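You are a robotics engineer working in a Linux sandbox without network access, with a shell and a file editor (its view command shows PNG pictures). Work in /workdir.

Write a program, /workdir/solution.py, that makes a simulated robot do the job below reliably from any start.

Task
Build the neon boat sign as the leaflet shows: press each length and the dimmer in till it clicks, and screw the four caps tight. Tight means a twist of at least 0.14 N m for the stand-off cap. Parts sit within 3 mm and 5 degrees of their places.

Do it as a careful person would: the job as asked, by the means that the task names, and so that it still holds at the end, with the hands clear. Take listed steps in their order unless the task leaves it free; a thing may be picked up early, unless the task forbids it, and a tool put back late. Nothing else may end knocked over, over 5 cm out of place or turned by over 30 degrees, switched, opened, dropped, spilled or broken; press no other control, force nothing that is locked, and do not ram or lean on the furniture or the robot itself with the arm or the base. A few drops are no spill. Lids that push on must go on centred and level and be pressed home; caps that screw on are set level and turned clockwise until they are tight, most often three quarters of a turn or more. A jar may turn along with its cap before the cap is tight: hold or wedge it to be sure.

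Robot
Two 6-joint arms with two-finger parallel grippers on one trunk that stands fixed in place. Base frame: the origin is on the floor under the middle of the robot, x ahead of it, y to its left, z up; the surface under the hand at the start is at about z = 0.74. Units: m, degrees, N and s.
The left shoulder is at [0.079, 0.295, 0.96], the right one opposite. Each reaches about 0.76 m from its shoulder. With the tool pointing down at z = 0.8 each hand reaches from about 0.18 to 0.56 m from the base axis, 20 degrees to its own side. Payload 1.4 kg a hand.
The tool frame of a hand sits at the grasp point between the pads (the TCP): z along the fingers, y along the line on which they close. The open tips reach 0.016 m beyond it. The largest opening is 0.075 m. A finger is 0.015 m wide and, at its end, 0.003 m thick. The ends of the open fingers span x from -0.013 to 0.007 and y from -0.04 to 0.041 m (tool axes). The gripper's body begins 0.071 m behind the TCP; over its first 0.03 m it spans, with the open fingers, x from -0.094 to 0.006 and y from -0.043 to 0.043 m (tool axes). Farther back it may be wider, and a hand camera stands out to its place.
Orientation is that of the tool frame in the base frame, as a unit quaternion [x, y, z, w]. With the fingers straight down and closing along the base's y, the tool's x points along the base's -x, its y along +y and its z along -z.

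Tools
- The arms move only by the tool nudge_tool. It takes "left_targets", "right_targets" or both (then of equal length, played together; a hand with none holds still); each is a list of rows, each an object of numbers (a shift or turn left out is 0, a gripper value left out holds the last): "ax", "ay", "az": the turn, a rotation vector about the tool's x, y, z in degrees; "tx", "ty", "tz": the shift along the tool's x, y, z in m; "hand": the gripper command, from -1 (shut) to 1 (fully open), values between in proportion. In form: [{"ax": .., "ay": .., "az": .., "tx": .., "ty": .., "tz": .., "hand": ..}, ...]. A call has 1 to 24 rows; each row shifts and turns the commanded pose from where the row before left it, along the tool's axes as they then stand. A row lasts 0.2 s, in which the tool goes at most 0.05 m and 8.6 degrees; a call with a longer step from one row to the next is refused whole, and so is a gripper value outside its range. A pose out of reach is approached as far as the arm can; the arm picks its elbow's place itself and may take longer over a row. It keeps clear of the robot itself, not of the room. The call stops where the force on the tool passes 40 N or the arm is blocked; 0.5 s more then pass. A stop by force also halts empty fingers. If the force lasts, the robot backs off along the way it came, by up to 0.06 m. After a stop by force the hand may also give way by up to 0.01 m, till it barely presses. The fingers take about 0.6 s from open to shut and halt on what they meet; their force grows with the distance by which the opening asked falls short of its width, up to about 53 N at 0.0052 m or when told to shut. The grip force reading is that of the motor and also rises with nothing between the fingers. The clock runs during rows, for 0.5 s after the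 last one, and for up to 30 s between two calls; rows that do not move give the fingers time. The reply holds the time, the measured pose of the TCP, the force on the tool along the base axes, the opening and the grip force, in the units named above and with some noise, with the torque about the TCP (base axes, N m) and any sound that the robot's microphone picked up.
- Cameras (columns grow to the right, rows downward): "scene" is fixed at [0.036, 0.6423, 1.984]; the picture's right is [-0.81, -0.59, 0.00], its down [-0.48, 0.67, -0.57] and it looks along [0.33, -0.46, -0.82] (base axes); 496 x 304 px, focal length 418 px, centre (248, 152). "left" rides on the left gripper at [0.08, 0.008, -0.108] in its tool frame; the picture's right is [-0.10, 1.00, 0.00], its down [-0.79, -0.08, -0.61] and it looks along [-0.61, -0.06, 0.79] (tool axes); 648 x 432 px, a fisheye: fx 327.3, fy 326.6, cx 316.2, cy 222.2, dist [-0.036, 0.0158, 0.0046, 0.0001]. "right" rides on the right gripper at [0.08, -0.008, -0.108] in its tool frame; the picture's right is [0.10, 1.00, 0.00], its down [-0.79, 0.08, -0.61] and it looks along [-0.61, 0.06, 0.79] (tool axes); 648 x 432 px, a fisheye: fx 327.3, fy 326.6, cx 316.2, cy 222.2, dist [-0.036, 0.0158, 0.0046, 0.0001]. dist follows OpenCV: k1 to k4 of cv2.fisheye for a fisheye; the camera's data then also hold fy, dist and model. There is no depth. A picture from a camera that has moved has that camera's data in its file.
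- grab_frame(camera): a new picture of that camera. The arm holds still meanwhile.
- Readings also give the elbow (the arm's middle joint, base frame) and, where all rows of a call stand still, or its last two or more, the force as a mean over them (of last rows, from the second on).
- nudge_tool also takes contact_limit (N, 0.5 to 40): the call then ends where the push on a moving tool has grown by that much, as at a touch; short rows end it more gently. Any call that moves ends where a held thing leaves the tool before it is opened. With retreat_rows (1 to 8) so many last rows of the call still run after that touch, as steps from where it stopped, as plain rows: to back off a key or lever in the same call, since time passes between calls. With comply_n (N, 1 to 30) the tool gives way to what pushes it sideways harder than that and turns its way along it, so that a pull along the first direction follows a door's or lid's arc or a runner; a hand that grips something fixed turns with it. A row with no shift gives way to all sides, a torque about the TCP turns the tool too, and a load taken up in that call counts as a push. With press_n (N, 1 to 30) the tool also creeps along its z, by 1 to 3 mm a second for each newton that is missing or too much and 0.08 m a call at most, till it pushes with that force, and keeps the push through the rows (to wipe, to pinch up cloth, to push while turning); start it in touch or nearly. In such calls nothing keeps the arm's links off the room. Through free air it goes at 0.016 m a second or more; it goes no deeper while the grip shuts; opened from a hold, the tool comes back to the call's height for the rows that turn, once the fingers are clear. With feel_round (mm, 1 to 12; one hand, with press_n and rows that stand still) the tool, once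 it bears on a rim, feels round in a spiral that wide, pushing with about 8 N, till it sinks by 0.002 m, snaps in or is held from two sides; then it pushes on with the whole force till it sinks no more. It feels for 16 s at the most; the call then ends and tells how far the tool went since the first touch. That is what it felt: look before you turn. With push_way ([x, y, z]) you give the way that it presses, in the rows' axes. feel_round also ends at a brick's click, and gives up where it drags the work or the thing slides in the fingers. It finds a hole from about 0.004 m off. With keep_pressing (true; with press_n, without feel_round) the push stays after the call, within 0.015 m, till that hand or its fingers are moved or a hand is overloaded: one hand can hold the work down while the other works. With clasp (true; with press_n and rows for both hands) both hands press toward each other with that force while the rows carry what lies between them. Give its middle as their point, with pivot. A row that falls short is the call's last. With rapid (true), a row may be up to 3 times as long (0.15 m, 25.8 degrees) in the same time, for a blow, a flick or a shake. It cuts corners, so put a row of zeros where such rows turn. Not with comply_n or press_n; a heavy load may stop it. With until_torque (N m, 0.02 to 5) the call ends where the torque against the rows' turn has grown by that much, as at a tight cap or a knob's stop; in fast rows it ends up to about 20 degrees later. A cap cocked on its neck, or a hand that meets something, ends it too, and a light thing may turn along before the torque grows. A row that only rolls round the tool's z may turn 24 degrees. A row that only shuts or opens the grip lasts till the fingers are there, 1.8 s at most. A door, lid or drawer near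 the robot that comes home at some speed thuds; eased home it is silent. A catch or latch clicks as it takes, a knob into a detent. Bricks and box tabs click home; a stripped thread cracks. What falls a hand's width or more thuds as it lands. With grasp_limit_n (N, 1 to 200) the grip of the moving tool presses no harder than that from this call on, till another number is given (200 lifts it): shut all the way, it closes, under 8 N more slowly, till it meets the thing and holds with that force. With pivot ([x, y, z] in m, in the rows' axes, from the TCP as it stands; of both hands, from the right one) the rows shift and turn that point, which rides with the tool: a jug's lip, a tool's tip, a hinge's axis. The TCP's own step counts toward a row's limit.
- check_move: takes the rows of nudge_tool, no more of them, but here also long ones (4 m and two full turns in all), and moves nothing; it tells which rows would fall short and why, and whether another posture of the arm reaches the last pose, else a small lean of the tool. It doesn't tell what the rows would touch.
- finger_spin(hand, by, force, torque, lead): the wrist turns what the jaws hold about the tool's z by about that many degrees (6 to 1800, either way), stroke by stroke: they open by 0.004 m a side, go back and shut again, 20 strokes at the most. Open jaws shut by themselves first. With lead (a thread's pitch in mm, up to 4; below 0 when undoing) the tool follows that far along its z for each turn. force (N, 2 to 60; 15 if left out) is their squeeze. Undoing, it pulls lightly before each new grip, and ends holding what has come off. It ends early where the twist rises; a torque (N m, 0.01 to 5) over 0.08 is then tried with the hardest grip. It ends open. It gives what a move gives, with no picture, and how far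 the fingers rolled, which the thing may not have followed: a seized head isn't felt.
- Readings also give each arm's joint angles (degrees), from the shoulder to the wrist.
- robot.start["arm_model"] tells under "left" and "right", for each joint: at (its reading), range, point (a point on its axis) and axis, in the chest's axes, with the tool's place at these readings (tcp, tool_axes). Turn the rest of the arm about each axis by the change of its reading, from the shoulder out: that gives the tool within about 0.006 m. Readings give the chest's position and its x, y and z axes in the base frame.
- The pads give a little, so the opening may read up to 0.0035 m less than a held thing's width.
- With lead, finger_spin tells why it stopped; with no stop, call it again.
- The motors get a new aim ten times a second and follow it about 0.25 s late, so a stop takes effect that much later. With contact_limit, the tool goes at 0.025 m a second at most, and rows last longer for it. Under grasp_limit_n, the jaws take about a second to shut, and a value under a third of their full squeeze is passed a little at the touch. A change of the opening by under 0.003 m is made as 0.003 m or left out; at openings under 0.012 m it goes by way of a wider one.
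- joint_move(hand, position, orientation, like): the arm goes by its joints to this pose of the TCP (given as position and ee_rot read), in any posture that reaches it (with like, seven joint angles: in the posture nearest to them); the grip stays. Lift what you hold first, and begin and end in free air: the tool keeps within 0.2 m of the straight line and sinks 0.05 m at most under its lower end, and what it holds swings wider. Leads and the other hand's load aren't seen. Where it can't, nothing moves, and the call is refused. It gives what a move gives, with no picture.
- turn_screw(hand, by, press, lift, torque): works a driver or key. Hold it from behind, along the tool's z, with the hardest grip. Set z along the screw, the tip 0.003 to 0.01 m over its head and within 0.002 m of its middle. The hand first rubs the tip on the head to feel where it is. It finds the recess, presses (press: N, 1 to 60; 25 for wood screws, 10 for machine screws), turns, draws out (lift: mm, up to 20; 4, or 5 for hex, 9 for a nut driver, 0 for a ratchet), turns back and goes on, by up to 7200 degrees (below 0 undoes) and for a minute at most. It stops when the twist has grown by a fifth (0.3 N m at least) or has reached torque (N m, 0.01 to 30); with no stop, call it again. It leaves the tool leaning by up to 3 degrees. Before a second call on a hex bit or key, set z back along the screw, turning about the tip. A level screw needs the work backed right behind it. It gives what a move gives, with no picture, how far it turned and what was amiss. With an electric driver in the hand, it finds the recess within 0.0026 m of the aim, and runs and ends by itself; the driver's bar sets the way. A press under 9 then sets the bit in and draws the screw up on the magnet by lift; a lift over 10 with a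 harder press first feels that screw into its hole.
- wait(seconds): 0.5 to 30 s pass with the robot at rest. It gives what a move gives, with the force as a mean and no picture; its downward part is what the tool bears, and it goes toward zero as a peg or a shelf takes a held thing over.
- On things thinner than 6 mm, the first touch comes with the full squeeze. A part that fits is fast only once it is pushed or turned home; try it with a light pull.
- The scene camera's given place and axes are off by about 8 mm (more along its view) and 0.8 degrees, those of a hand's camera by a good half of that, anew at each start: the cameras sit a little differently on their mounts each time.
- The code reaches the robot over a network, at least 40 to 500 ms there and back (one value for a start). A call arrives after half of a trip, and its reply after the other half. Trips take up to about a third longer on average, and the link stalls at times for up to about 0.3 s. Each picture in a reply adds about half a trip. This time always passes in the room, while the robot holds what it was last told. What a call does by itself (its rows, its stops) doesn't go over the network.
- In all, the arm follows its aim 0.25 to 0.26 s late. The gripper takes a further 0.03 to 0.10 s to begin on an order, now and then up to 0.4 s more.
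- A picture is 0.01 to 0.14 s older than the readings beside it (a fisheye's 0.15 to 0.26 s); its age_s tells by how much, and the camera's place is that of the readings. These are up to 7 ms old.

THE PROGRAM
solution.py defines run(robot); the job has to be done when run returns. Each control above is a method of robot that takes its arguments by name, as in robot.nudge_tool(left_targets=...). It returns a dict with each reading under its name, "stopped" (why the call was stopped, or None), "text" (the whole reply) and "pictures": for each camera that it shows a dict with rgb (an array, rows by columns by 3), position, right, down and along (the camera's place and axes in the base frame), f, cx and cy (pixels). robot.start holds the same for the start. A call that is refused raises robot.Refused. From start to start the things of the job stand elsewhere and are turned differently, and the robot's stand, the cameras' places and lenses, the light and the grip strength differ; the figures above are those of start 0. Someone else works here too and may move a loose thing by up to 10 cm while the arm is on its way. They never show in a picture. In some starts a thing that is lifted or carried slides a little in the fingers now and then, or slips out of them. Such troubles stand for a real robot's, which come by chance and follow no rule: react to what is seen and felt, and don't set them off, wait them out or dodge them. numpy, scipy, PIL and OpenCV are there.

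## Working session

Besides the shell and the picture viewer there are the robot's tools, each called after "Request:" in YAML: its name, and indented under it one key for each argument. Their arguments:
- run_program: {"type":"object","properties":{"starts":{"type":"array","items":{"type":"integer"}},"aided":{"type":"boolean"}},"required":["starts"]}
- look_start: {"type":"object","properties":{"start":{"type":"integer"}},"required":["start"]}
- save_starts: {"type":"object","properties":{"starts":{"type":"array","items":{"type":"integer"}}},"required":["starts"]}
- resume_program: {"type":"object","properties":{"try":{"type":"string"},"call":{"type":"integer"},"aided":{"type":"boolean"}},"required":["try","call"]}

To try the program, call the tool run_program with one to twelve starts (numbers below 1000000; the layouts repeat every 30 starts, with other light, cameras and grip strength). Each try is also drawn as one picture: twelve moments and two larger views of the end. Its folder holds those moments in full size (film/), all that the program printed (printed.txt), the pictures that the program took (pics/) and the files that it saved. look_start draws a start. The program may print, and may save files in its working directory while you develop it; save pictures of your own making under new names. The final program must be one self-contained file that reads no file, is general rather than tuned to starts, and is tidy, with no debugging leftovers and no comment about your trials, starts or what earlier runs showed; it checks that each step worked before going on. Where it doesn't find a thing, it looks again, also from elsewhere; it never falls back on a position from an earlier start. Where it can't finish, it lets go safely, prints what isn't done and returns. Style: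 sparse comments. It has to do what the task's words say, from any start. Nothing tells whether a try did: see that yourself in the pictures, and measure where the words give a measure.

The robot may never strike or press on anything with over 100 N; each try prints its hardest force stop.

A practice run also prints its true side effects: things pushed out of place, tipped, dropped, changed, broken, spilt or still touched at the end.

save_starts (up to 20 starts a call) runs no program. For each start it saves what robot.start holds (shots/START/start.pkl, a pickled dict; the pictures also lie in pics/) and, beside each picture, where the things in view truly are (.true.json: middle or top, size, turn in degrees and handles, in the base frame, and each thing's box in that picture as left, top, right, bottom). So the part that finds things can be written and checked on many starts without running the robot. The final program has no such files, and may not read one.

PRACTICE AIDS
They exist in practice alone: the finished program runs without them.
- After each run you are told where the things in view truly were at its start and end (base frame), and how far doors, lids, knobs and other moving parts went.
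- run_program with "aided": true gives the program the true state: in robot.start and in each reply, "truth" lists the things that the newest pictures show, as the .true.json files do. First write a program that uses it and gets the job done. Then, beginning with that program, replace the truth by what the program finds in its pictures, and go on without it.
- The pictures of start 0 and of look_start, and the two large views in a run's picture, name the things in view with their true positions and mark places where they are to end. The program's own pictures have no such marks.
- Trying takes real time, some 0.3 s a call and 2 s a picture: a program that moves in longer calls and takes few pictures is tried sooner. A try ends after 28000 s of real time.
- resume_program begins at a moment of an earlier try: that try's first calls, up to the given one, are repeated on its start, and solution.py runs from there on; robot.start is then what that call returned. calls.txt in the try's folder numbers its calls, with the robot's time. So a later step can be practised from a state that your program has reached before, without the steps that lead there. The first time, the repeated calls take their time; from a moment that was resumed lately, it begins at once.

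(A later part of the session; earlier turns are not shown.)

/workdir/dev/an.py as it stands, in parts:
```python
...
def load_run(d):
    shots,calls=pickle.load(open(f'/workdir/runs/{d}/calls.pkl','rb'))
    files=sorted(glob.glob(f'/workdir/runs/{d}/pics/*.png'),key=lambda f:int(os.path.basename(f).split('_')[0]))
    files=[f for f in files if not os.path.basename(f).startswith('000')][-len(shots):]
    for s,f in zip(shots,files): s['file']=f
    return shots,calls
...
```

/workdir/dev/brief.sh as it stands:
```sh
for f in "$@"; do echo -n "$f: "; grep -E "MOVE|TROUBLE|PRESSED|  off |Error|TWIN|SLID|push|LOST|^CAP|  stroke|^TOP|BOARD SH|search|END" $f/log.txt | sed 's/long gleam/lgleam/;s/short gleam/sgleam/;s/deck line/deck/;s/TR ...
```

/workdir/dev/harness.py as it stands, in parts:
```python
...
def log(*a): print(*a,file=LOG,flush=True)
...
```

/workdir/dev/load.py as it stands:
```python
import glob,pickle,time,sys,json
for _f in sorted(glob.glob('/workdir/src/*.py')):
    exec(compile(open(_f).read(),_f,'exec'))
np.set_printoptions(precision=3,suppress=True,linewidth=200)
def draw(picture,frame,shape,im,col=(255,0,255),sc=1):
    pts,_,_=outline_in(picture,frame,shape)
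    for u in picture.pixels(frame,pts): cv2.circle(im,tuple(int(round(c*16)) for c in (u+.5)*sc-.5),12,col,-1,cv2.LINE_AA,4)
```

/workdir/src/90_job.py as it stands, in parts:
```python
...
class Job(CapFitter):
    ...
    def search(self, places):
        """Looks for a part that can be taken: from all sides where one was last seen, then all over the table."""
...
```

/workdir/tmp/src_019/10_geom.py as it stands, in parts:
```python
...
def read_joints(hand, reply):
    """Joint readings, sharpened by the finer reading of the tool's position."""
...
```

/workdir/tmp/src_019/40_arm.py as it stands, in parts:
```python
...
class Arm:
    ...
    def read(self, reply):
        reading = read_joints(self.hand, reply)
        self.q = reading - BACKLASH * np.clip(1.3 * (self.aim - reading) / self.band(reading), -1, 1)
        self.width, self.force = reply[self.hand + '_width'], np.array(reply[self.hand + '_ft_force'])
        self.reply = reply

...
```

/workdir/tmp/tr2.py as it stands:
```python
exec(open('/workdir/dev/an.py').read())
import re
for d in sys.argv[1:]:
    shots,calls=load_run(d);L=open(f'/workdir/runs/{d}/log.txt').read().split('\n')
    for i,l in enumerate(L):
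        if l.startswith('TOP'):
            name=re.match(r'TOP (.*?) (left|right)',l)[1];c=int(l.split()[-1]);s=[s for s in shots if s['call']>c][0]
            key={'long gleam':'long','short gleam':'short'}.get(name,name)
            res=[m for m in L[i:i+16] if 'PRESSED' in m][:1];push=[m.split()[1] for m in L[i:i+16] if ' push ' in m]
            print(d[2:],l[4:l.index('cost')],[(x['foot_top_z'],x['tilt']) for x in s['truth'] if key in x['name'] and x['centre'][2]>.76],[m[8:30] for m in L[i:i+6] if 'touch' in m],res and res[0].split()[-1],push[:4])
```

```bash
cd /workdir && for s in 1 12; do echo == $s; grep -B22 -A2 "fingers have missed the cap" runs/020_start$s/log.txt | cut -c1-170; done; cat dev/an.py; cat tmp/v.py tmp/vz.py
```

```text
== 1
  board 394 153 0.63 [-0.87  0.56  1.3   0.76  0.02 -0.02] sd [0.41 0.35 0.41]
  cap miss [ 0.86 -1.11  4.62] [-1.43  1.16 -3.68]
  #1368 nudge_tool: stopped in row 16 (right hand): the torque grew by the amount asked; the commanded pose is now the measured one
  stroke 100 True sum 0 pic 394 h 2.4 (0.90) w 24.2 M [0.22, 0.05, -0.14] board [ 397.86 -172.91] -174.9 t 2195.6
  board 395 136 0.64 [ 1.3   0.59 -0.84  0.08 -0.26  0.07] sd [0.44 0.45 0.48]
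  cap miss [-1.47 -0.04  2.41] [-1.47 -0.04  2.41]
  #1375 nudge_tool: stopped in row 17 (right hand): the torque grew by the amount asked; the commanded pose is now the measured one
  stroke 105 True sum 100 pic 395 h 2.2 (0.88) w 23.8 M [0.01, 0.17, -0.17] board [ 396.63 -173.62] -174.8 t 2212.4
  board 396 141 0.64 [-0.09  0.19  0.35  0.13  0.1  -0.07] sd [0.4  0.4  0.42]
  cap miss [-2.96 -1.27 -2.87] [ 2.51  1.14 -3.37]
  stroke 142 False sum 206 pic 396 h 2.0 (0.88) w 24.2 M [0.07, 0.08, 0.11] board [ 396.73 -173.8 ] -174.9 t 2237.5
  board 397 135 0.63 [ 0.16 -0.47  0.4   0.12  0.05  0.08] sd [0.42 0.38 0.42]
  cap miss [-0.63  0.16  3.98] [2.79 0.78 3.15]
  stroke 142 False sum 348 pic 397 h 1.5 (0.85) w 23.6 M [0.01, 0.08, 0.07] board [ 396.54 -173.34] -174.8 t 2264.0
  board 398 136 0.64 [ 0.19 -0.18 -0.43 -0.09 -0.04  0.07] sd [0.42 0.44 0.46]
  cap miss [-1.09 -0.23  2.27] [-1.09 -0.23  2.27]
  stroke 142 False sum 489 pic 398 h 1.2 (0.87) w 23.8 M [0.07, -0.02, 0.09] board [ 396.33 -173.19] -174.8 t 2283.0
  board 399 132 0.62 [-0.8   0.1   0.14  0.01 -0.01  0.1 ] sd [0.42 0.45 0.46]
  cap miss [ 3.74  3.12 -2.41] [0.86 0.99 1.49]
  stroke 142 False sum 632 pic 399 h 0.8 (0.90) w 24.2 M [0.21, 0.0, 0.1] board [ 397.14 -173.21] -174.7 t 2309.4
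  board 400 130 0.62 [ 0.06 -0.33 -0.25 -0.05  0.08  0.  ] sd [0.52 0.51 0.54]
  cap miss [ 4.92  1.66 -3.52] [ 3.78  2.07 -3.59]
TROUBLE the fingers have missed the cap 
MOVE cap right cost 0.6 seat None from [ 0.23 -0.74  0.74] to [ 0.16 -0.12] hold [-1.08 -0.79 18.99] tilt 15 t 2325.8 call 1431
  ways [24.4]
== 12
  off [-0.09 -0.09 -0.09 -1.41 -1.41 -1.41  3.34  3.34  3.34] F [-1.1 -0.4  5. ] []
  along -1.3 across 0.6 z 3.3 slope -0.67
  end 2394.0
CAP right [0.16 0.12] stroke 135.0 tilt 33 open 0.046 t 2394.0 call 1150
  board 330 369 0.64 [ 1.3   2.85  0.47 -0.07  0.1  -0.08] sd [0.44 0.28 0.32]
  BOARD SHIFTED
  cap miss [-0.33 -0.82  4.21] [2.28 0.93 2.41]
  stroke 134 False sum 0 pic 330 h 2.8 (1.00) w 23.7 M [0.02, 0.07, 0.07] board [483.06  46.78] -93.6 t 2417.2
  board 331 358 0.61 [ 0.04  0.29 -0.92 -0.04  0.06 -0.03] sd [0.44 0.28 0.33]
  cap miss [-0.45  0.56  3.48] [0.39 0.49 0.58]
  stroke 134 False sum 134 pic 331 h 2.4 (0.98) w 23.5 M [0.13, 0.12, 0.13] board [483.35  46.72] -93.7 t 2444.1
  board 332 348 0.60 [ 0.13  0.12 -0.14  0.01 -0.09  0.1 ] sd [0.45 0.28 0.32]
  cap miss [2.09 0.51 3.74] [1.2  1.11 3.73]
  stroke 134 False sum 268 pic 332 h 1.9 (1.00) w 23.9 M [-0.04, 0.1, 0.08] board [483.47  46.58] -93.6 t 2468.8
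  board 333 349 0.60 [-0.18  0.04  0.26  0.02  0.1  -0.09] sd [0.45 0.28 0.33]
  cap miss [-0.92 -0.19  3.63] [2.59 0.04 2.23]
  stroke 134 False sum 403 pic 333 h 1.6 (1.00) w 23.7 M [0.07, 0.27, 0.07] board [483.51  46.76] -93.7 t 2492.1
  board 334 363 0.62 [ 0.13  0.13 -0.27 -0.04 -0.08 -0.02] sd [0.43 0.28 0.33]
  cap miss [2.02 0.28 3.63] [1.12 0.2  1.67]
  stroke 134 False sum 537 pic 334 h 1.2 (1.00) w 23.1 M [-0.02, 0.13, 0.1] board [483.63  46.62] -93.7 t 2513.3
  board 335 371 0.63 [-0.51  1.32 -0.08  0.17  0.07  0.12] sd [0.43 0.28 0.34]
  cap miss [0.47 0.22 1.6 ] [0.47 0.22 1.6 ]
TROUBLE the fingers have missed the cap 
MOVE cap right cost 0.3 seat None from [ 0.44 -0.45  0.74] to [0.16 0.12] hold [-3.73  1.66 19.56] tilt 24 t 2528.8 call 1200
  ways [33.9]
exec(open('/workdir/dev/load.py').read())
import os
_src=open('/workdir/dev/harness.py').read().replace("open('log.txt','w')","sys.stdout");exec(_src)
def load_run(d):
    shots,calls=pickle.load(open(f'/workdir/runs/{d}/calls.pkl','rb'))
    files=sorted(glob.glob(f'/workdir/runs/{d}/pics/*.png'),key=lambda f:int(os.path.basename(f).split('_')[0]))
    files=[f for f in files if not os.path.basename(f).startswith('000')][-len(shots):]
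    for s,f in zip(shots,files): s['file']=f
    return shots,calls
def pic(s):
    j=json.load(open(s['file'][:-3]+'json'));j['rgb']=cv2.imread(s['file'])[...,::-1].copy()
    p=Picture(j,s['gain'],s['mount'],s['width']);p.q,p.hand=s['q'],s['hand'];p.place(s['tool']);p.raw=j['rgb'][...,::-1].copy();return p
def sheet(ims,cols,out='/workdir/tmp/m.png'):
    ims=list(ims);ims+=[ims[0]*0]*(-len(ims)%cols)
    cv2.imwrite(out,np.vstack([np.hstack(ims[i:i+cols]) for i in range(0,len(ims),cols)]))
def crop(p,solids=(),box=(190,450,32,312),sc=1.3,text=''):
    im=cv2.resize(p.raw,None,fx=sc,fy=sc,interpolation=cv2.INTER_CUBIC)
    for i,(f,s) in enumerate(solids): draw(p,f,s,im,[(255,0,255),(0,255,255),(0,0,255)][i%3],sc)
    x0,x1,y0,y1=(int(v*sc) for v in box);im=im[y0:y1,x0:x1][::-1,::-1].copy()
    cv2.putText(im,text,(4,14),0,.5,(0,255,255),1);return im
exec(open('/workdir/dev/an.py').read())
d=sys.argv[1];shots,calls=load_run(d)
ims=[]
for n in map(int,sys.argv[2:]):
    im=cv2.imread(shots[n]['file'])[20:340,130:520][::-1,::-1].copy();cv2.putText(im,str(n),(4,14),0,.5,(0,255,255),1);ims.append(im)
sheet(ims,3)
exec(open('/workdir/dev/an.py').read())
shots,calls=load_run(sys.argv[1]);ims=[]
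for n in map(int,sys.argv[2:]):
    im=cv2.imread(shots[n]['file'])[130:250,250:390][::-1,::-1];im=cv2.resize(im,None,fx=2,fy=2,interpolation=cv2.INTER_CUBIC);im=np.uint8((im/255.)**.7*255);cv2.putText(im,str(n),(4,14),0,.5,(0,255,255),1);ims.append(im)
sheet(ims,5)
```

```bash
cd /workdir && cat > tmp/a.py <<'E'
exec(open('/workdir/dev/an.py').read())
for d,lo,hi in (('020_start1',1420,1433),('020_start12',1188,1202)):
    shots,calls=load_run(d)
    for c,name,k,r in calls:
        if lo<=c<=hi: 
            rows=k.get('right_targets') or []
            print(d[4:],c,name,len(rows),[x.get('hand') for x in rows if 'hand' in x],{a:b for a,b in k.items() if 'targets' not in a and a not in('position','orientation','like')},r.get('time_s'),r.get('right_width'),r.get('right_grip_force'),r.get('right_position'),r.get('right_ft_force'))
E
python3 tmp/a.py; python3 tmp/v.py 020_start12 330 333 335 336 337 338
```

```text
start1 1420 nudge_tool 24 [] {'until_torque': 0.17} 2308.6 0.0242 30.3 [0.5315, -0.0244, 0.787] [-11.8, -9.8, 2.7]
start1 1421 nudge_tool 1 [] {'until_torque': 0.17} 2309.4 0.0242 30.9 [0.5314, -0.0245, 0.787] [-11.9, -9.9, 4.3]
start1 1422 nudge_tool 2 [0.1200000000000001] {} 2310.6 0.0421 0.0 [0.5289, -0.0294, 0.7887] [1.1, 0.6, 1.2]
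start1 1423 nudge_tool 24 [] {} 2316.0 0.0422 0.0 [0.5523, -0.0325, 0.8112] [-5.7, -2.0, 0.8]
start1 1424 nudge_tool 1 [] {} 2316.8 0.0422 0.1 [0.5525, -0.0325, 0.8112] [-5.2, -1.8, 0.9]
start1 1425 grab_frame 0 [] {'camera': 'right'} None None None None None
start1 1426 nudge_tool 3 [] {} 2318.3 0.0422 0.1 [0.5499, -0.0341, 0.8141] [9.0, 3.4, -2.5]
start1 1427 nudge_tool 4 [] {} 2319.7 0.0422 0.2 [0.5394, -0.0375, 0.7957] [-8.2, -3.2, 4.1]
start1 1428 nudge_tool 4 [] {} 2321.1 0.0424 0.8 [0.5403, -0.0374, 0.7956] [-12.7, -4.5, 5.4]
start1 1429 nudge_tool 4 [] {} 2322.5 0.0424 0.7 [0.5401, -0.0371, 0.7955] [-12.2, -4.0, 6.6]
start1 1430 nudge_tool 2 [-1.0] {'grasp_limit_n': 34} 2324.7 0.0 0.0 [0.5471, -0.0336, 0.8091] [-6.6, -1.7, 1.2]
start1 1431 nudge_tool 2 [-0.7866666666666666] {} 2325.8 0.008 0.1 [0.5553, -0.0303, 0.8216] [-5.2, -2.4, 1.8]
start1 1432 nudge_tool 24 [1.0] {} 2331.8 0.075 0.1 [0.3998, -0.6418, 0.8382] [-6.8, 8.6, 0.5]
start1 1433 nudge_tool 11 [] {} 2334.6 0.075 0.0 [0.2151, -0.7489, 0.8064] [0.6, 0.5, -0.1]
start12 1188 nudge_tool 24 [] {} 2499.3 0.0458 0.0 [0.5995, -0.1162, 0.8142] [-14.2, -1.3, -0.4]
start12 1189 grab_frame 0 [] {'camera': 'right'} None None None None None
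start12 1190 nudge_tool 4 [] {} 2501.8 0.0458 0.5 [0.5921, -0.1181, 0.7912] [-12.5, -0.8, 2.5]
start12 1191 nudge_tool 3 [] {} 2503.3 0.0458 0.0 [0.5936, -0.1179, 0.795] [-1.8, 0.4, -3.2]
start12 1192 nudge_tool 2 [-1.0] {'grasp_limit_n': 34} 2505.4 0.0233 31.4 [0.5957, -0.1172, 0.8035] [0.3, 0.0, 3.2]
start12 1193 nudge_tool 23 [] {'until_torque': 0.17} 2513.3 0.0231 31.3 [0.5868, -0.1011, 0.7974] [-11.4, -6.9, 1.3]
start12 1194 nudge_tool 2 [0.2266666666666668] {} 2514.9 0.0462 0.0 [0.588, -0.1025, 0.799] [-3.4, -1.9, -1.8]
start12 1195 nudge_tool 24 [] {} 2520.6 0.0462 0.0 [0.6008, -0.116, 0.8148] [-13.5, -0.8, 0.4]
start12 1196 grab_frame 0 [] {'camera': 'right'} None None None None None
start12 1197 nudge_tool 3 [] {} 2522.9 0.0462 0.0 [0.5952, -0.1174, 0.7935] [2.4, 1.1, 2.1]
start12 1198 nudge_tool 2 [-1.0] {'grasp_limit_n': 34} 2525.7 0.0 6.7 [0.599, -0.1146, 0.8073] [6.3, 0.7, 2.9]
start12 1199 nudge_tool 2 [-0.7866666666666666] {} 2527.1 0.008 0.1 [0.6077, -0.1126, 0.8244] [-13.0, -2.5, -0.2]
start12 1200 nudge_tool 4 [] {} 2528.8 0.008 0.0 [0.6118, -0.1109, 0.8498] [-11.1, -2.0, -0.8]
start12 1201 nudge_tool 18 [1.0] {} 2533.7 0.075 0.1 [0.4111, -0.4296, 0.8474] [6.6, -1.6, -0.4]
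start12 1202 grab_frame 0 [] {'camera': 'right'} None None None None None
```

View /workdir/tmp/m.png

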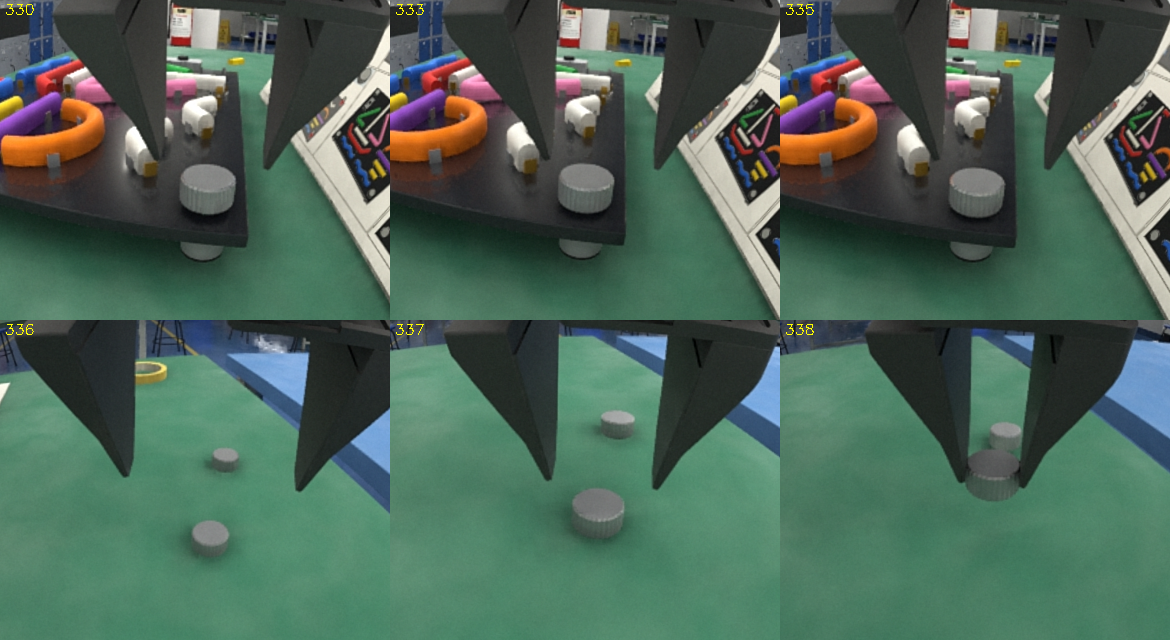

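```bash
cd /workdir && cat > tmp/a.py <<'E'
exec(open('/workdir/dev/an.py').read())
import re
for d in ('020_start1','020_start12','020_start10','020_start28'):
    shots,calls=load_run(d);L=open(f'/workdir/runs/{d}/log.txt').read().split('\n')
    caps=[(int(l.split()[-1]),l) for l in L if l.startswith('CAP')]
    cur=None;out={}
    prev=None
    for c,name,k,r in calls:
        if name=='grab_frame': continue
        if k.get('grasp_limit_n')==34:
            hand='right' if 'right_targets' in k else 'left'
            l=[x for x in caps if x[0]<c][-1][1]
            dq=read_joints(hand,r)-read_joints(hand,prev)
            dp=(np.array(r[hand+'_position'])-prev[hand+'_position'])*1000
            out.setdefault(l[:55],[]).append((dp,dq,prev[hand+'_position'][2]))
        prev=r
    for l,v in out.items():
        print(d[4:],l,'dz',np.array([x[0][2] for x in v]).round(0),'z',(np.array([x[2] for x in v])*1000-770).round(0))
        big=[x for x in v if x[0][2]>5]
        for x in big[:2]: print('      dp',x[0].round(1),'dq',x[1].round(1))
E
python3 tmp/a.py
```

```text
start1 CAP right [-0.16  0.12] stroke 142.5 tilt 12 open 0.042 dz [-1.  1.  1.  5.  1. 11. -1.  1. -1.] z [18. 23. 21. 17. 19. 16. 22. 20. 20.]
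      dp [ 2.7 -1.9  5.5] dq [-0.2 -0.2 -0.9  0.6  0.   0. ]
      dp [ 5.7 -1.2 10.9] dq [-0.3 -0.2 -2.1  1.3  0.3 -0.1]
start1 CAP right [0.16 0.12] stroke 142.5 tilt 15 open 0.042 t dz [ 0. -1.  0.  0.  0.  0.  0.  0.  0.] z [16. 16. 16. 17. 17. 17. 17. 16. 15.]
start1 CAP right [-0.16 -0.12] stroke 142.5 tilt 33 open 0.042 dz [-7.  1. -3.  6.  5. -1. 14.] z [29. 20. 27. 19. 20. 23. 26.]
      dp [3.  3.1 6.2] dq [ 0.2 -0.  -1.2  0.3  0.   0.1]
      dp [-0.9  2.4  5. ] dq [ 0.3 -0.  -1.1  1.  -0.   0.1]
start1 CAP left [ 0.16 -0.12] stroke 97.5 tilt 0 open 0.046 t  dz [-1.  0.  0.  0. -0. -0.  0.  0. -0.  0.  0.  1. -0. -0.] z [12. 12. 11. 11. 15. 17. 11. 13. 11. 14. 12. 12. 17. 17.]
start12 CAP right [ 0.16 -0.12] stroke 142.5 tilt 12 open 0.038 dz [1. 1. 1. 1. 0. 0. 1. 1. 1.] z [18. 21. 22. 21. 20. 20. 19. 19. 18.]
start12 CAP right [0.16 0.12] stroke 135.0 tilt 33 open 0.046 t dz [ 9.  2.  9. -2.  8. 14.] z [25. 26. 21. 24. 25. 24.]
      dp [2.  3.7 8.9] dq [ 0.2 -0.3 -1.3  0.8  0.3  0.3]
      dp [2.7 1.6 9.4] dq [ 0.1 -0.3 -1.5  1.   0.1 -0. ]
start10 CAP right [0.16 0.12] stroke 142.5 tilt 0 open 0.042 t  dz [ 1.  0. -1. -1.  0. -1.  1. -1.  1.] z [18. 18. 24. 20. 20. 21. 20. 19. 18.]
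start28 CAP right [-0.16 -0.12] stroke 142.5 tilt 0 open 0.042  dz [-1.  1. -0. -2. -2. -1.  1. -2.  1.] z [19. 15. 18. 22. 21. 16. 14. 24. 18.]
start28 CAP right [-0.16  0.12] stroke 142.5 tilt 15 open 0.034 dz [-0.  0.] z [14. 16.]
```

```bash
cd /workdir && cat > tmp/a.py <<'E'
exec(open('/workdir/dev/an.py').read())
import re
out={}
for d in ('020_start1','020_start12','020_start10','020_start28'):
    shots,calls=load_run(d);L=open(f'/workdir/runs/{d}/log.txt').read().split('\n')
    mv=[(int(l.split()[-1]),l) for l in L if l.startswith('MOVE')]
    prev=None
    for c,name,k,r in calls:
        if name=='grab_frame': continue
        if k.get('grasp_limit_n')==45:
            hand='right' if 'right_targets' in k else 'left'
            l=[x for x in mv if x[0]<c][-1][1]
            dp=(np.array(r[hand+'_position'])-prev[hand+'_position'])*1000
            out.setdefault(l.split()[1],[]).append('%s:%.0f'%(re.search(r'tilt (\d+)',l)[1],dp[2]))
        prev=r
for k,v in out.items(): print(k,' '.join(v))
shots,calls=load_run('020_start12')
for c,name,k,r in calls:
    if 1190<=c<=1198 and name=='nudge_tool':
        print(c,read_joints('right',r).round(2),r['right_moment'],[np.round([x.get(a,0)*s for a,s in zip(('tx','ty','tz','ax','ay','az'),(1000,1000,1000,1,1,1))],1).tolist() for x in k['right_targets']][:4] if len(k['right_targets'])<5 else '')
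E
python3 tmp/a.py
```

```text
wave 12:1 0:1 12:1 24:-1 12:0 47:1 12:-2 12:-1 24:1 0:1
hull 18:0 33:-0 0:-0 12:1 12:0 24:-0
deck 41:0 41:0 41:0 41:0 47:1 41:0 41:1 24:-1 24:1 0:0 24:1 0:0
mast 12:-1 12:0 24:1
jib 0:1 33:1 24:-1 0:0 24:-0
mainsail 24:1 24:-0 33:10 12:-1 0:-0
horizon 0:1 33:2 0:1 0:-1 12:1
sun 24:2 12:-1 12:-1 12:1 24:1
long 12:0 12:0 0:0
short 0:-0 47:1 12:1 24:0 12:0
gull 12:-1 12:-1 33:1 24:2 33:1 0:1 12:-1 24:1 12:-1 12:-1 33:2 12:0 12:1 24:1 12:0
dimmer 33:2 12:-1 0:1 24:1 47:1 12:-0 24:0
cap 12:-1 0:3 33:1 15:1 0:1 24:-1 24:1 24:-1 0:1 12:1 0:1
pennant 24:0
1190 [ 12.76  71.27 -52.61  58.6   34.49 -71.  ] [-0.09, -0.04, -0.02] [[4.3, 2.3, 5.7, -0.5, 0.3, 0.4], [6.1, 3.1, 6.8, -0.8, 0.3, 0.6], [6.1, 3.1, 6.8, -0.8, 0.3, 0.6], [0.0, 0.0, 0.0, 0.0, 0.0, 0.0]]
1191 [ 12.75  70.96 -52.82  58.8   34.52 -71.7 ] [-0.06, -0.05, -0.06] [[-25.9, -11.7, -28.8, 3.2, -0.9, -2.9], [-2.5, -1.8, -2.8, 0.3, -0.1, -0.9], [0.0, 0.0, 0.0, 0.0, 0.0, 0.0]]
1192 [ 12.81  70.91 -54.61  60.18  34.4  -71.6 ] [-0.1, -0.01, -0.01] [[12.8, 9.1, 18.3, -1.8, 1.2, 1.9], [0.0, 0.0, 0.0, 0.0, 0.0, 0.0]]
1193 [ 25.06  68.94 -50.4   57.27 -28.41  69.2 ] [-0.02, 0.13, 0.1] 
1194 [ 24.88  69.11 -51.08  57.72 -28.41  69.2 ] [-0.02, 0.0, -0.01] [[-12.1, 8.8, -13.8, -2.6, 0.3, 0.5], [0.0, 0.0, 0.0, 0.0, 0.0, 0.0]]
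1195 [ 12.84  68.78 -52.58  57.93  34.22 -70.49] [-0.05, -0.1, -0.12] 
1197 [ 12.81  71.42 -53.38  58.51  34.3  -70.8 ] [-0.07, 0.0, -0.04] [[8.6, 4.4, 10.5, -1.0, 0.5, 0.8], [6.2, 3.2, 6.9, -0.8, 0.3, 0.6], [0.0, 0.0, 0.0, 0.0, 0.0, 0.0]]
1198 [ 12.91  71.1  -55.63  59.96  34.6  -70.61] [-0.05, 0.17, 0.01] [[-14.3, -7.2, -10.5, 2.0, 0.2, -1.3], [0.0, 0.0, 0.0, 0.0, 0.0, 0.0]]
```

```bash
cd /workdir && bash dev/brief.sh runs/020_start1 runs/020_start10 runs/020_start12 runs/020_start28 | sed 's/; SCREW.*//' | sed 's/?\{4,\}/?../g' ; python3 tmp/tr2.py 020_start1 020_start10 020_start12 020_start28 | cut -c1-200
```

```text
runs/020_start1: ; wave@81 r0.2T. OK19??; wave@138 r0.2. OK19; hull@165 l10.1M; hull@191 l0.8. NO34.. NO34~. [!a pose is out of reach ]?.. [LOST no hull can be found within reach]; deck@442 l0.1R; deck@456 l1.2 [!is not where it was ]; deck@498 l2.0. [!is not where it was ]; deck@548 l2.7 [!is not where it was ]; deck@585 l3.6 [!is not where it was ]; deck@619 l3.9 [!is not where it was ]; deck@656 l5.7M; deck@674 l5.1 [!is not where it was ]; deck@715 l5.2M; deck@735 l5.2M; mast@757 l0.0R [!otherside ]; mast@774 r0.1R [!otherside ]; mast@803 l2.6R [!otherside ]; mast@820 l0.1R [!otherside ]; mast@839 l3.7R [!otherside ]; mast@856 r0.1R [!otherside ]; mast@888 l0.2R; mast@902 r0.7. OK34 [!notthere ]? [!notthere ]?; pennant@958 l7.7M [!otherside ] [!notthere ]?? [!a pose is out of reach ]?? [!a pose is out of reach ]?? [!a pose is out of reach ]; jib@993 r0.7. OK26; mainsail@1027 r1.4. NO34. TOP NO34 TOP NO34 TOP NO34 [!does not click ]?.. [LOST no mainsail can be found within reach]; horizon@1343 r0.0R; horizon@1357 r0.1. OK34; sun@1385 r4.2M; sun@1405 r0.7. OK26; lgleam@1442 l0.1R; lgleam@1456 l0.4.. NO13. TOP OK26; sgleam@1519 l0.2R; sgleam@1535 l1.2...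 NO13. TOP OK19; gull@1596 r2.7. OK26; gull@1627 r5.5... OK26; dimmer@1666 r3.0. OK26; cap@1700 r0.0.
runs/020_start10: ; wave@98 r0.4T. OK19; wave@153 r5.2M; wave@182 r0.6. OK26; hull@220 l0.2. OK26; deck@273 l0.0R [!otherside ]; deck@292 l0.2R [!otherside ]; deck@313 l0.1R [!otherside ]; deck@335 l0.1R [!has moved ]; deck@348 l0.5R; deck@368 l0.7.. NO34... NO34~... NO34. [!does not go into its place ]; deck@484 r0.3. OK26; mast@533 r0.4. OK34; pennant@581 l0.5R [!otherside ]; pennant@606 l1.9R [!otherside ]; pennant@631 l0.0R [!otherside ]; pennant@653 l0.1R [!otherside ]; pennant@675 l1.8R [!otherside ]; pennant@702 l3.5R [!otherside ]; pennant@728 l4.5R [!otherside ]; jib@748 l0.9. OK34; mainsail@795 l5.3M; mainsail@821 r0.8. OK19; horizon@864 r0.8 [!otherside ]; horizon@873 r0.3R [!otherside ]; horizon@895 r0.8R; horizon@912 r1.2. OK26; sun@955 r1.2. OK34; lgleam@1007 l1.4R [!otherside ]; lgleam@1029 l3.7R [!has moved ]; lgleam@1035 l3.9R [!otherside ]; lgleam@1060 l4.8R [!otherside ]; lgleam@1082 l1.0R [!has moved ]; lgleam@1095 l1.5R [!has moved ]; lgleam@1108 l2.2R [!otherside ]; sgleam@1128 l0.0R [!otherside ]; sgleam@1148 l0.1R; sgleam@1165 r2.8 [!is not where it was ]; sgleam@1225 r1.1.. OK26; gull@1265 r5.3M; gull@1293 r2.7. NO34. TOP NO34 TOP NO34 TOP NO34 [!does not click ]; gull@1397 r5.2M [!have missed the gull ]; gull@1413 r6.0M [!have missed the gull ]; gull@1431 r6.5M~ [!something is in the way of the gull ]; gull@1463 r4.8 [!is not where it was ]; gull@1504 r3.6. NO34. TOP OK34?.. [LOST no gull can be found within reach]; dimmer@1916 l4.0M; dimmer@1944 r0.9 [!do not get round the dimmer ]; dimmer@1971 r1.3~~. OK26; cap@2014 r0.3..
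runs/020_start12: ; wave@99 r0.4. OK26; wave@145 r0.7. OK19; hull@193 l0.7. OK34; deck@249 r0.0R [!otherside ]; deck@287 l0.0R [!otherside ]; deck@310 l0.0R [!otherside ]; deck@333 l0.2R; deck@351 l0.6. OK26; mast@391 l0.5. OK13; pennant@431 l0.0R [!otherside ]; pennant@455 l0.3R [!otherside ]; pennant@482 l0.0R [!otherside ]; pennant@505 l1.1R [!otherside ]; pennant@530 l0.1R [!otherside ]; pennant@551 r1.6R [!otherside ]; pennant@591 l1.8R [!otherside ]; jib@614 l1.4. OK34; mainsail@662 l1.3. NO34. TOP NO34 TOP NO34 TOP NO34 [!does not click ]?.. [LOST no mainsail can be found within reach]; horizon@1081 r3.6M; horizon@1108 r0.0R; horizon@1125 r0.2.. OK26; sun@1173 r1.1. OK19; lgleam@1217 l0.2R; lgleam@1236 l0.5. OK13; sgleam@1276 l0.9R [!otherside ]; sgleam@1301 l2.0R [!otherside ]; sgleam@1329 l0.5R [!otherside ]; sgleam@1353 l3.4R [!otherside ]; sgleam@1377 l1.2R [!otherside ]; sgleam@1400 l4.5R [!otherside ]; sgleam@1424 l5.8R [!otherside ]; gull@1444 r5.8M; gull@1478 r2.7. OK26; gull@1516 r3.4... NO13. TOP NO13 TOP BSH NO13 TOP BSH NO13 [!does not click ]?.. [LOST no gull can be found within reach]; dimmer@2061 l1.0 BSH. OK26; cap@2108 r0.0..
runs/020_start28: ; wave@87 r0.7~T [!cannot be seated from this grip ]; wave@130 r2.4~.. OK19; wave@177 r1.7. OK19; hull@216 l4.2M; hull@243 l0.9. OK26; deck@297 r7.4M [!notthere ]; deck@318 l0.3R [!otherside ]; deck@339 l0.3R [!otherside ]; deck@361 l0.0R [!otherside ]; deck@378 l0.8R [!otherside ]; deck@403 l0.1R [!otherside ]; deck@423 l0.9R [!otherside ] [!notthere ]? [!notthere ]? [!notthere ]?? [!a pose is out of reach ]?? [!a pose is out of reach ]?? [!a pose is out of reach ]?? [!a pose is out of reach ]; pennant@516 l0.0R; pennant@532 l1.2.. OK19; jib@575 l4.4M; jib@601 l1.0. OK26; mainsail@636 l1.2. NO34. TOP NO34 TOP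 NO34 TOP NO34 [!does not click ]?.. [LOST no mainsail can be found within reach]; horizon@1049 r1.2R [!otherside ]; horizon@1071 r2.7R [!stopped in row 3 (right hand): the force on the tool passed]; horizon@1092 r4.2R; horizon@1108 r0.5. OK19; sun@1144 r3.0. NO34. TOP OK19; lgleam@1214 l0.0R; lgleam@1231 l0.2. OK13; sgleam@1265 l0.6R [!otherside ]; sgleam@1286 l0.8R [!otherside ]; sgleam@1306 l0.0R [!otherside ]; sgleam@1327 l2.0R [!otherside ]; sgleam@1347 l0.2R [!otherside ]; sgleam@1369 l2.6R [!otherside ]; sgleam@1390 l3.6M; sgleam@1415 l0.4R; sgleam@1432 l1.2.. OK13; gull@1474 r3.0...... [!does not go into its place ]; gull@1557 r3.2. OK34; gull@1589 r3.7. OK13; dimmer@1632 l4.3~ [!is not where it was ]; dimmer@1679 l5.3M; dimmer@1706 r0.8. NO13. TOP OK26; cap@1756 r0.0..
0_start1 mainsail right 0.075 [-13.5   -8.75]  [([0.768, 0.786], 2)] ['[ 1.65 -0.12 -0.34] F '] False ['13', '19', '26', '34']
0_start1 mainsail right 0 [-19.5  31.5]  [([0.768, 0.786], 2)] ['[ 1.22  0.79 -0.89] F '] False ['13', '19', '26', '34']
0_start1 mainsail right 0 [ -7.5 -49. ]  [([0.768, 0.786], 2)] ['[ 2.1   0.57 -0.35] F '] False ['13', '19', '26', '34']
0_start1 long gleam right 0.046 [0. 0.]  [([0.769, 0.785], 0)] ['[1.38 1.24 1.08] F [-0'] True ['13', '19', '26']
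0_start1 short gleam right 0.0258 [0. 0.]  [([0.769, 0.785], 0)] ['[0.84 1.28 0.89] F [-0'] True ['13', '19']
0_start10 gull right 0.0262 [0. 1.]  [([0.768, 0.783], 0)] ['[-0.04 -0.91  2.1 ] F '] False ['13', '19', '26', '34']
0_start10 gull right 0 [-14.6   1. ]  [([0.768, 0.783], 0)] ['[-0.9  -1.01 -0.96] F '] False ['13', '19', '26', '34']
0_start10 gull right 0 [14.6  1. ]  [([0.768, 0.783], 0)] ['[-0.03 -2.37  0.67] F '] False ['13', '19', '26', '34']
0_start10 gull right 0.0262 [0. 1.]  [([0.769, 0.785], 0), ([0.768, 0.783], 0)] ['[ 0.19 -0.94  0.4 ] F '] True ['13', '19', '26', '34']
0_start12 mainsail left 0.075 [-13.5   -8.75]  [([0.768, 0.786], 2)] ['[-0.05 -0.88 -0.01] F '] False ['13', '19', '26', '34']
0_start12 mainsail left 0 [-19.5  31.5]  [([0.768, 0.786], 2)] ['[ 1.28 -0.24 -0.54] F '] False ['13', '19', '26', '34']
0_start12 mainsail left 0 [ -7.5 -49. ]  [([0.768, 0.786], 2)] ['[ 0.72 -1.09 -0.09] F '] False ['13', '19', '26', '34']
0_start12 gull right 0.0262 [0. 1.]  [([0.769, 0.785], 0), ([0.768, 0.783], 0)] ['[ 1.86 -2.98 -0.82] F '] False ['13', '13']
0_start12 gull left 0 [-14.6   1. ]  [([0.769, 0.785], 0), ([0.768, 0.783], 0)] ['[-1.27  1.21  0.07] F '] False ['13', '13']
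0_start12 gull right 0 [14.6  1. ]  [([0.769, 0.785], 0), ([0.768, 0.783], 0)] ['[-0.63  7.15 -4.33] F '] False ['13']
0_start28 mainsail left 0.075 [-13.5   -8.75]  [([0.768, 0.786], 2)] ['[1.07 0.71 0.04] F [-3'] False ['13', '19', '26', '34']
0_start28 mainsail right 0 [-19.5  31.5]  [([0.768, 0.786], 2)] ['[ 0.05  2.28 -0.45] F '] False ['13', '19', '26', '34']
0_start28 mainsail right 0 [ -7.5 -49. ]  [([0.768, 0.785], 1)] ['[ 0.63  0.49 -0.81] F '] False ['13', '19', '26', '34']
0_start28 sun left 0.056999999999999995 [0.  6.7]  [([0.769, 0.785], 0)] ['[ 2.15 -0.09  1.22] F '] True ['13', '19']
0_start28 dimmer right 0.032999999999999995 [0. 0.]  [([0.769, 0.79], 0)] ['[0.91 0.48 0.44] F [-1'] True ['13', '19', '26']
```

```bash
cd /workdir && awk '/^MOVE gull/{n++} n==2' runs/020_start10/log.txt | head -34 | cut -c1-210; grep -ho "nudge_tool: .*\|joint_move: .*" runs/020_*/log.txt | sed 's/row [0-9]*/row N/g; s/[0-9.]\+/N/g; s/left/H/g; s/right/H/g' | cut -c1-200 | sort | uniq -c | sort -rn | head -20
```

```text
MOVE gull right cost 2.7 seat None from [ 0.42 -0.46  0.74] to [0.11 0.07] hold [-8.75 -2.35 22.7 ] tilt 12 t 1293.4 call 729
  ways [4.0]
  spot 212 gull 43 1.00 sd 1.1 [-3.01  0.22 -0.35 -0.02 -0.02 -1.36]
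  close 43 0.98 [ 0.86 -1.01  0.14 -0.02 -0.05  0.29] open 0.033 z -0.2
  grip miss [ 0.42 -0.32 -0.02 -0.7   0.36  0.15]
  hold 214 w 10.5 22 1.00 1.00 doubt 13 6 [ 0.25 -0.53 -0.    0.06 -0.48  0.42]
  hold 215 w 10.5 22 1.00 1.00 doubt 12 6 [ 0.4  -0.56  0.07 -0.1  -0.51  0.47]
  board 215 579 0.82 [-0.39 -0.96 -0.7  -0.06 -0.12  0.08] sd [0.17 0.15 0.2 ]
  hold 216 w 10.9 22 1.00 1.00 doubt 17 4 [ 0.52 -0.52  0.11 -0.02 -0.56  0.82]
  board 216 506 0.80 [ 0.99  0.3   0.08  0.06 -0.03 -0.11] sd [0.18 0.14 0.19]
  hover miss [ 0.57  0.15 -0.28  1.3  -0.03 -0.72] worst 1.4
  hold 217 w 10.9 20 0.91 0.96 doubt 35 18 [ 0.4  -0.35  0.05  0.01 -0.4   0.62]
  board 217 463 0.78 [-0.78 -0.65 -0.26  0.08  0.09  0.16] sd [0.17 0.14 0.2 ]
  off [ 0.84  0.83  0.89  0.88 -0.25  0.11 -0.18  0.04  3.78  4.74  4.    4.58] F [-8.1 -1.8  3. ] [([0.568, -0.59, 0.748], -150.0, 0), ([0.563, -0.247, 0.781], -88.0, 1)]
    push 13 of 29 slant [0. 0.] F [ 4.4  0.3 10.8] lead [-0.16  4.21  1.41  1.19  1.07  0.19] w 10.9 False
    push 19 of 29 slant [0. 0.] F [ 6.5  0.5 19.5] lead [-0.08  6.38  3.26  0.05  1.81  0.18] w 10.9 False
    push 26 of 29 slant [0. 0.] F [ 3.5 -1.6 24.7] lead [0.01 8.79 4.03 0.13 2.44 0.22] w 10.9 False
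    push 34 of 32 slant [0.2 0. ] F [-6.6 -1.3 29.7] lead [-0.13  9.62  4.43 -9.45  1.92 -1.23] w 10.9 False
  PRESSED gull False short 2.0
  hold 218 w 10.9 16 0.73 0.83 doubt 87 66 [ 0.39 -0.38 -0.02 -0.02 -0.15  0.45]
  board 218 439 0.76 [ 0.45 -0.06 -0.5  -0.03 -0.07 -0.09] sd [0.16 0.13 0.2 ]
  off [ 0.02  0.02  0.04  0.04 -0.28 -0.12 -0.25 -0.15 -0.77 -0.31 -0.62 -0.35] F [-13.6  -2.8   1.6] [([0.568, -0.59, 0.748], -150.0, 0), ([0.563, -0.246, 0.776], -88.0, 0)]
  #755 nudge_tool: heard: snap
  end 1339.1
TOP gull right 0.0262 [0. 1.] cost 0.2 tilt 12 t 1339.1 call 757
  board 219 296 0.90 [ 0.05 -0.43 -0.52  0.1  -0.06 -0.14] sd [0.17 0.23 0.24]
  touch [-0.04 -0.91  2.1 ] F [-4.2 -0.3  1.6]
    push 13 of 29 slant [0. 0.] F [-1.8 -0.6  8.3] lead [-0.    3.84  2.47  0.46  0.61  0.29] w 25.8 False
    push 19 of 29 slant [0. 0.] F [-3.4  0.6 16.3] lead [-0.12  6.37  3.43  0.5   0.92  0.32] w 25.8 False
    push 26 of 29 slant [0. 0.] F [ 4.7 -0.1 24.5] lead [-0.19  8.82  4.38  0.44  1.3   0.32] w 25.8 False
    push 34 of 31 slant [0.2 0.1] F [-4.3 -3.2 30.3] lead [ 1.02  9.83  4.27 -9.41  3.87  1.32] w 25.8 False
  PRESSED gull False
TOP gull right 0 [-14.6   1. ] cost 0.2 tilt 12 t 1359.9 call 769
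  board 220 313 0.89 [-0.54 -0.63 -1.03  0.1   0.02  0.06] sd [0.15 0.19 0.19]
     46 nudge_tool: heard: snap
     16 nudge_tool: stopped in row N (H hand): the torque grew by the amount asked; the commanded pose is now the measured one
     10 nudge_tool: H hand out of reach, approached as far as the arm can: row N (row N: the arm would meet the robot's body; short by N m and N degrees)
      3 nudge_tool: stopped in row N (H hand): the arm was blocked (hand on something outside); the commanded pose is now the measured one
      1 nudge_tool: stopped in row N (H hand): the held thing H the tool; the commanded pose is now the measured one
      1 nudge_tool: stopped in row N (H hand): the force on the tool passed its limit at N N (the readings are from after the stop); the commanded pose is now the measured one
      1 nudge_tool: stopped in row N (H hand): the arm was blocked; the commanded pose is now the measured one
      1 nudge_tool: heard: snap | stopped in row N (H hand): the force on the tool passed its limit at N N (the readings are from after the stop); the commanded pose is now the measured one
```

```bash
cd /workdir && awk '/^MOVE gull/{n++} n==3' runs/020_start12/log.txt | grep -vE "^  (hold|board|ways|spot)" | head -48 | cut -c1-200
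```

```text
MOVE gull right cost 3.4 seat None from [ 0.37 -0.19  0.74] to [0.05 0.1 ] hold [-6.   -4.13 22.49] tilt 33 t 1516.7 call 774
  close 41 0.95 [-0.13  0.01 -0.23  0.01 -0.06 -0.46] open 0.033 z 1.1
  grip miss [-0.86 -0.7  -1.08 -0.18  0.88 -0.55]
  hover miss [ 0.79 -1.12  2.06  1.26  0.53  0.3 ] worst 1.4
  off [-0.24 -0.25 -0.26 -0.26  0.28  0.16  0.26  0.18  6.67  7.69  6.76  7.38] F [-7.3 -4.5  3.3] [([0.582, -0.002, 0.783], -92.0, 1), ([0.552, -0.062, 0.776], -93.0, 0)]
  hover miss [ 0.17 -0.65 -0.67  0.55  0.82  1.47] worst 1.6
  off [-2.13 -2.14 -2.15 -2.16  2.28  2.12  2.25  2.15  7.96  8.34  7.9   8.13] F [-5.6 -3.2  3.8] [([0.584, 0.001, 0.784], -93.0, 1), ([0.552, -0.062, 0.776], -93.0, 0)]
  hover miss [-0.33 -0.62  0.97  1.83  0.74  0.44] worst 1.5
  off [ 2.28  2.24  2.25  2.23 -1.55 -1.7  -1.58 -1.67  4.19  6.19  4.5   5.72] F [-4.5 -2.4  2.8] [([0.58, -0.004, 0.78], -92.0, 2), ([0.552, -0.062, 0.776], -93.0, 0)]
    push 13 of 18 slant [0. 0.] F [ 5.2  2.8 11.1] lead [-0.24  4.84  2.79  7.66 -1.19  0.17] w 10.9 False
  #812 nudge_tool: stopped in row 3 (right hand): the arm was blocked; the commanded pose is now the measured one
  PRESSED gull False short 2.0
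  off [ 0.97  0.92  0.97  0.94 -1.26 -1.21 -1.25 -1.22  1.48  3.54  1.8   3.05] F [-11.2  -6.3   1.1] [([0.581, -0.003, 0.778], -92.0, 2), ([0.552, -0.062, 0.776], -93.0, 0)]
  end 1583.1
TOP gull right 0.0262 [0. 1.] cost 1.6 tilt 33 t 1583.1 call 817
  touch [ 1.86 -2.98 -0.82] F [-6.  -4.2  2.1]
    push 13 of 20 slant [0. 0.] F [ 4.6  3.  12.3] lead [-0.15  4.79  3.54  5.84  2.19  0.16] w 26.0 False
  #826 nudge_tool: stopped in row 3 (right hand): the arm was blocked (hand on something outside); the commanded pose is now the measured one
  PRESSED gull False
TOP gull left 0 [-14.6   1. ] cost 1.5 tilt 33 t 1602.9 call 828
  BOARD SHIFTED
  touch [-1.27  1.21  0.07] F [-11.3   5.9   7.6]
    push 13 of 19 slant [0. 0.] F [-9.5  3.1 13.6] lead [0.14 5.02 3.55 6.1  0.94 0.19] w 0.0 False
  #837 nudge_tool: stopped in row 3 (left hand): the arm was blocked (hand on something outside); the commanded pose is now the measured one
  PRESSED gull False
TOP gull right 0 [14.6  1. ] cost 1.4 tilt 33 t 1629.3 call 839
  BOARD SHIFTED
  touch [-0.63  7.15 -4.33] F [-2.  -1.2  3. ]
    push 13 of 16 slant [0. 0.] F [ 4.3  4.5 13.1] lead [ 0.29  4.51  2.35 10.39  0.27  0.44] w 0.0 False
  #850 nudge_tool: stopped in row 3 (right hand): the arm was blocked (hand on something outside); the commanded pose is now the measured one
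  PRESSED gull False
TROUBLE the gull does not click 
  search 249 [ 0.58 -0.01] [('gull', array([ 0.57, -0.01,  0.77])), ('gull', array([0.49, 0.08, 0.78]))] [([0.581, -0.003, 0.777], -93.0, 0), ([0.552, -0.062, 0.776], -93.0, 0)]
  search 250 [ 0.58 -0.01] [('gull', array([0.49, 0.08, 0.78])), ('gull', array([ 0.58, -0.01,  0.77]))] [([0.581, -0.003, 0.777], -93.0, 0), ([0.552, -0.062, 0.776], -93.0, 0)]
  search 251 [ 0.58 -0.01] [('gull', array([0.49, 0.08, 0.78])), ('gull', array([ 0.58, -0.01,  0.77]))] [([0.581, -0.003, 0.777], -93.0, 0), ([0.552, -0.062, 0.776], -93.0, 0)]
  search 252 [ 0.64 -0.09] [('gull', array([ 0.58, -0.01,  0.77])), ('gull', array([0.52, 0.08, 0.78]))] [([0.581, -0.003, 0.777], -93.0, 0), ([0.552, -0.062, 0.776], -93.0, 0)]
  search 253 [0.64 0.09] [('gull', array([0.52, 0.08, 0.78])), ('gull', array([ 0.55, -0.06,  0.77])), ('gull', array([ 0.58, -0.01,  0.77]))] [([0.581, -0.003, 0.777], -93.0, 0), ([0.552, -0.062, 0.7
  search 254 [ 0.46 -0.09] [('gull', array([0.52, 0.08, 0.78])), ('gull', array([ 0.55, -0.06,  0.77])), ('gull', array([ 0.58, -0.01,  0.77]))] [([0.581, -0.003, 0.777], -93.0, 0), ([0.552, -0.062, 0
  search 255 [0.46 0.09] [('gull', array([0.52, 0.08, 0.78])), ('gull', array([ 0.55, -0.06,  0.77])), ('gull', array([ 0.58, -0.01,  0.77]))] [([0.581, -0.003, 0.777], -93.0, 0), ([0.552, -0.062, 0.7
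  search 256 [ 0.64 -0.27] [('gull', array([0.52, 0.08, 0.78])), ('gull', array([ 0.58, -0.01,  0.77])), ('gull', array([ 0.55, -0.08,  0.77]))] [([0.581, -0.003, 0.777], -93.0, 0), ([0.552, -0.062, 0
  search 257 [ 0.46 -0.27] [('gull', array([0.52, 0.08, 0.78])), ('gull', array([ 0.58, -0.01,  0.77])), ('gull', array([ 0.55, -0.08,  0.77]))] [([0.581, -0.003, 0.777], -93.0, 0), ([0.552, -0.062, 0
  ADRIFT [-0.52  1.24 -2.91  0.43 -0.25  0.57]
  search 258 [0.64 0.27] [('gull', array([0.52, 0.08, 0.78])), ('gull', array([ 0.58, -0.01,  0.77])), ('gull', array([ 0.55, -0.08,  0.77])), ('gull', array([0.54, 0.11, 0.78]))] [([0.581, -0.003, 0.
  search 259 [0.46 0.27] [('gull', array([0.52, 0.08, 0.78])), ('gull', array([ 0.58, -0.01,  0.77])), ('gull', array([ 0.55, -0.08,  0.77])), ('gull', array([0.54, 0.11, 0.78]))] [([0.581, -0.003, 0.
  search 260 [ 0.28 -0.09] [('gull', array([0.52, 0.08, 0.78])), ('gull', array([ 0.58, -0.01,  0.77])), ('gull', array([ 0.55, -0.08,  0.77])), ('gull', array([0.54, 0.11, 0.78]))] [([0.581, -0.003, 
  search 261 [0.28 0.09] [('gull', array([0.52, 0.08, 0.78])), ('gull', array([ 0.58, -0.01,  0.77])), ('gull', array([ 0.55, -0.08,  0.77])), ('gull', array([0.54, 0.11, 0.78]))] [([0.581, -0.003, 0.
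  search 262 [ 0.28 -0.27] [('gull', array([0.52, 0.08, 0.78])), ('gull', array([ 0.58, -0.01,  0.77])), ('gull', array([ 0.55, -0.08,  0.77])), ('gull', array([0.54, 0.11, 0.78]))] [([0.581, -0.003, 
  search 263 [0.28 0.27] [('gull', array([0.52, 0.08, 0.78])), ('gull', array([ 0.58, -0.01,  0.77])), ('gull', array([ 0.55, -0.08,  0.77])), ('gull', array([0.54, 0.11, 0.78]))] [([0.581, -0.003, 0.
```

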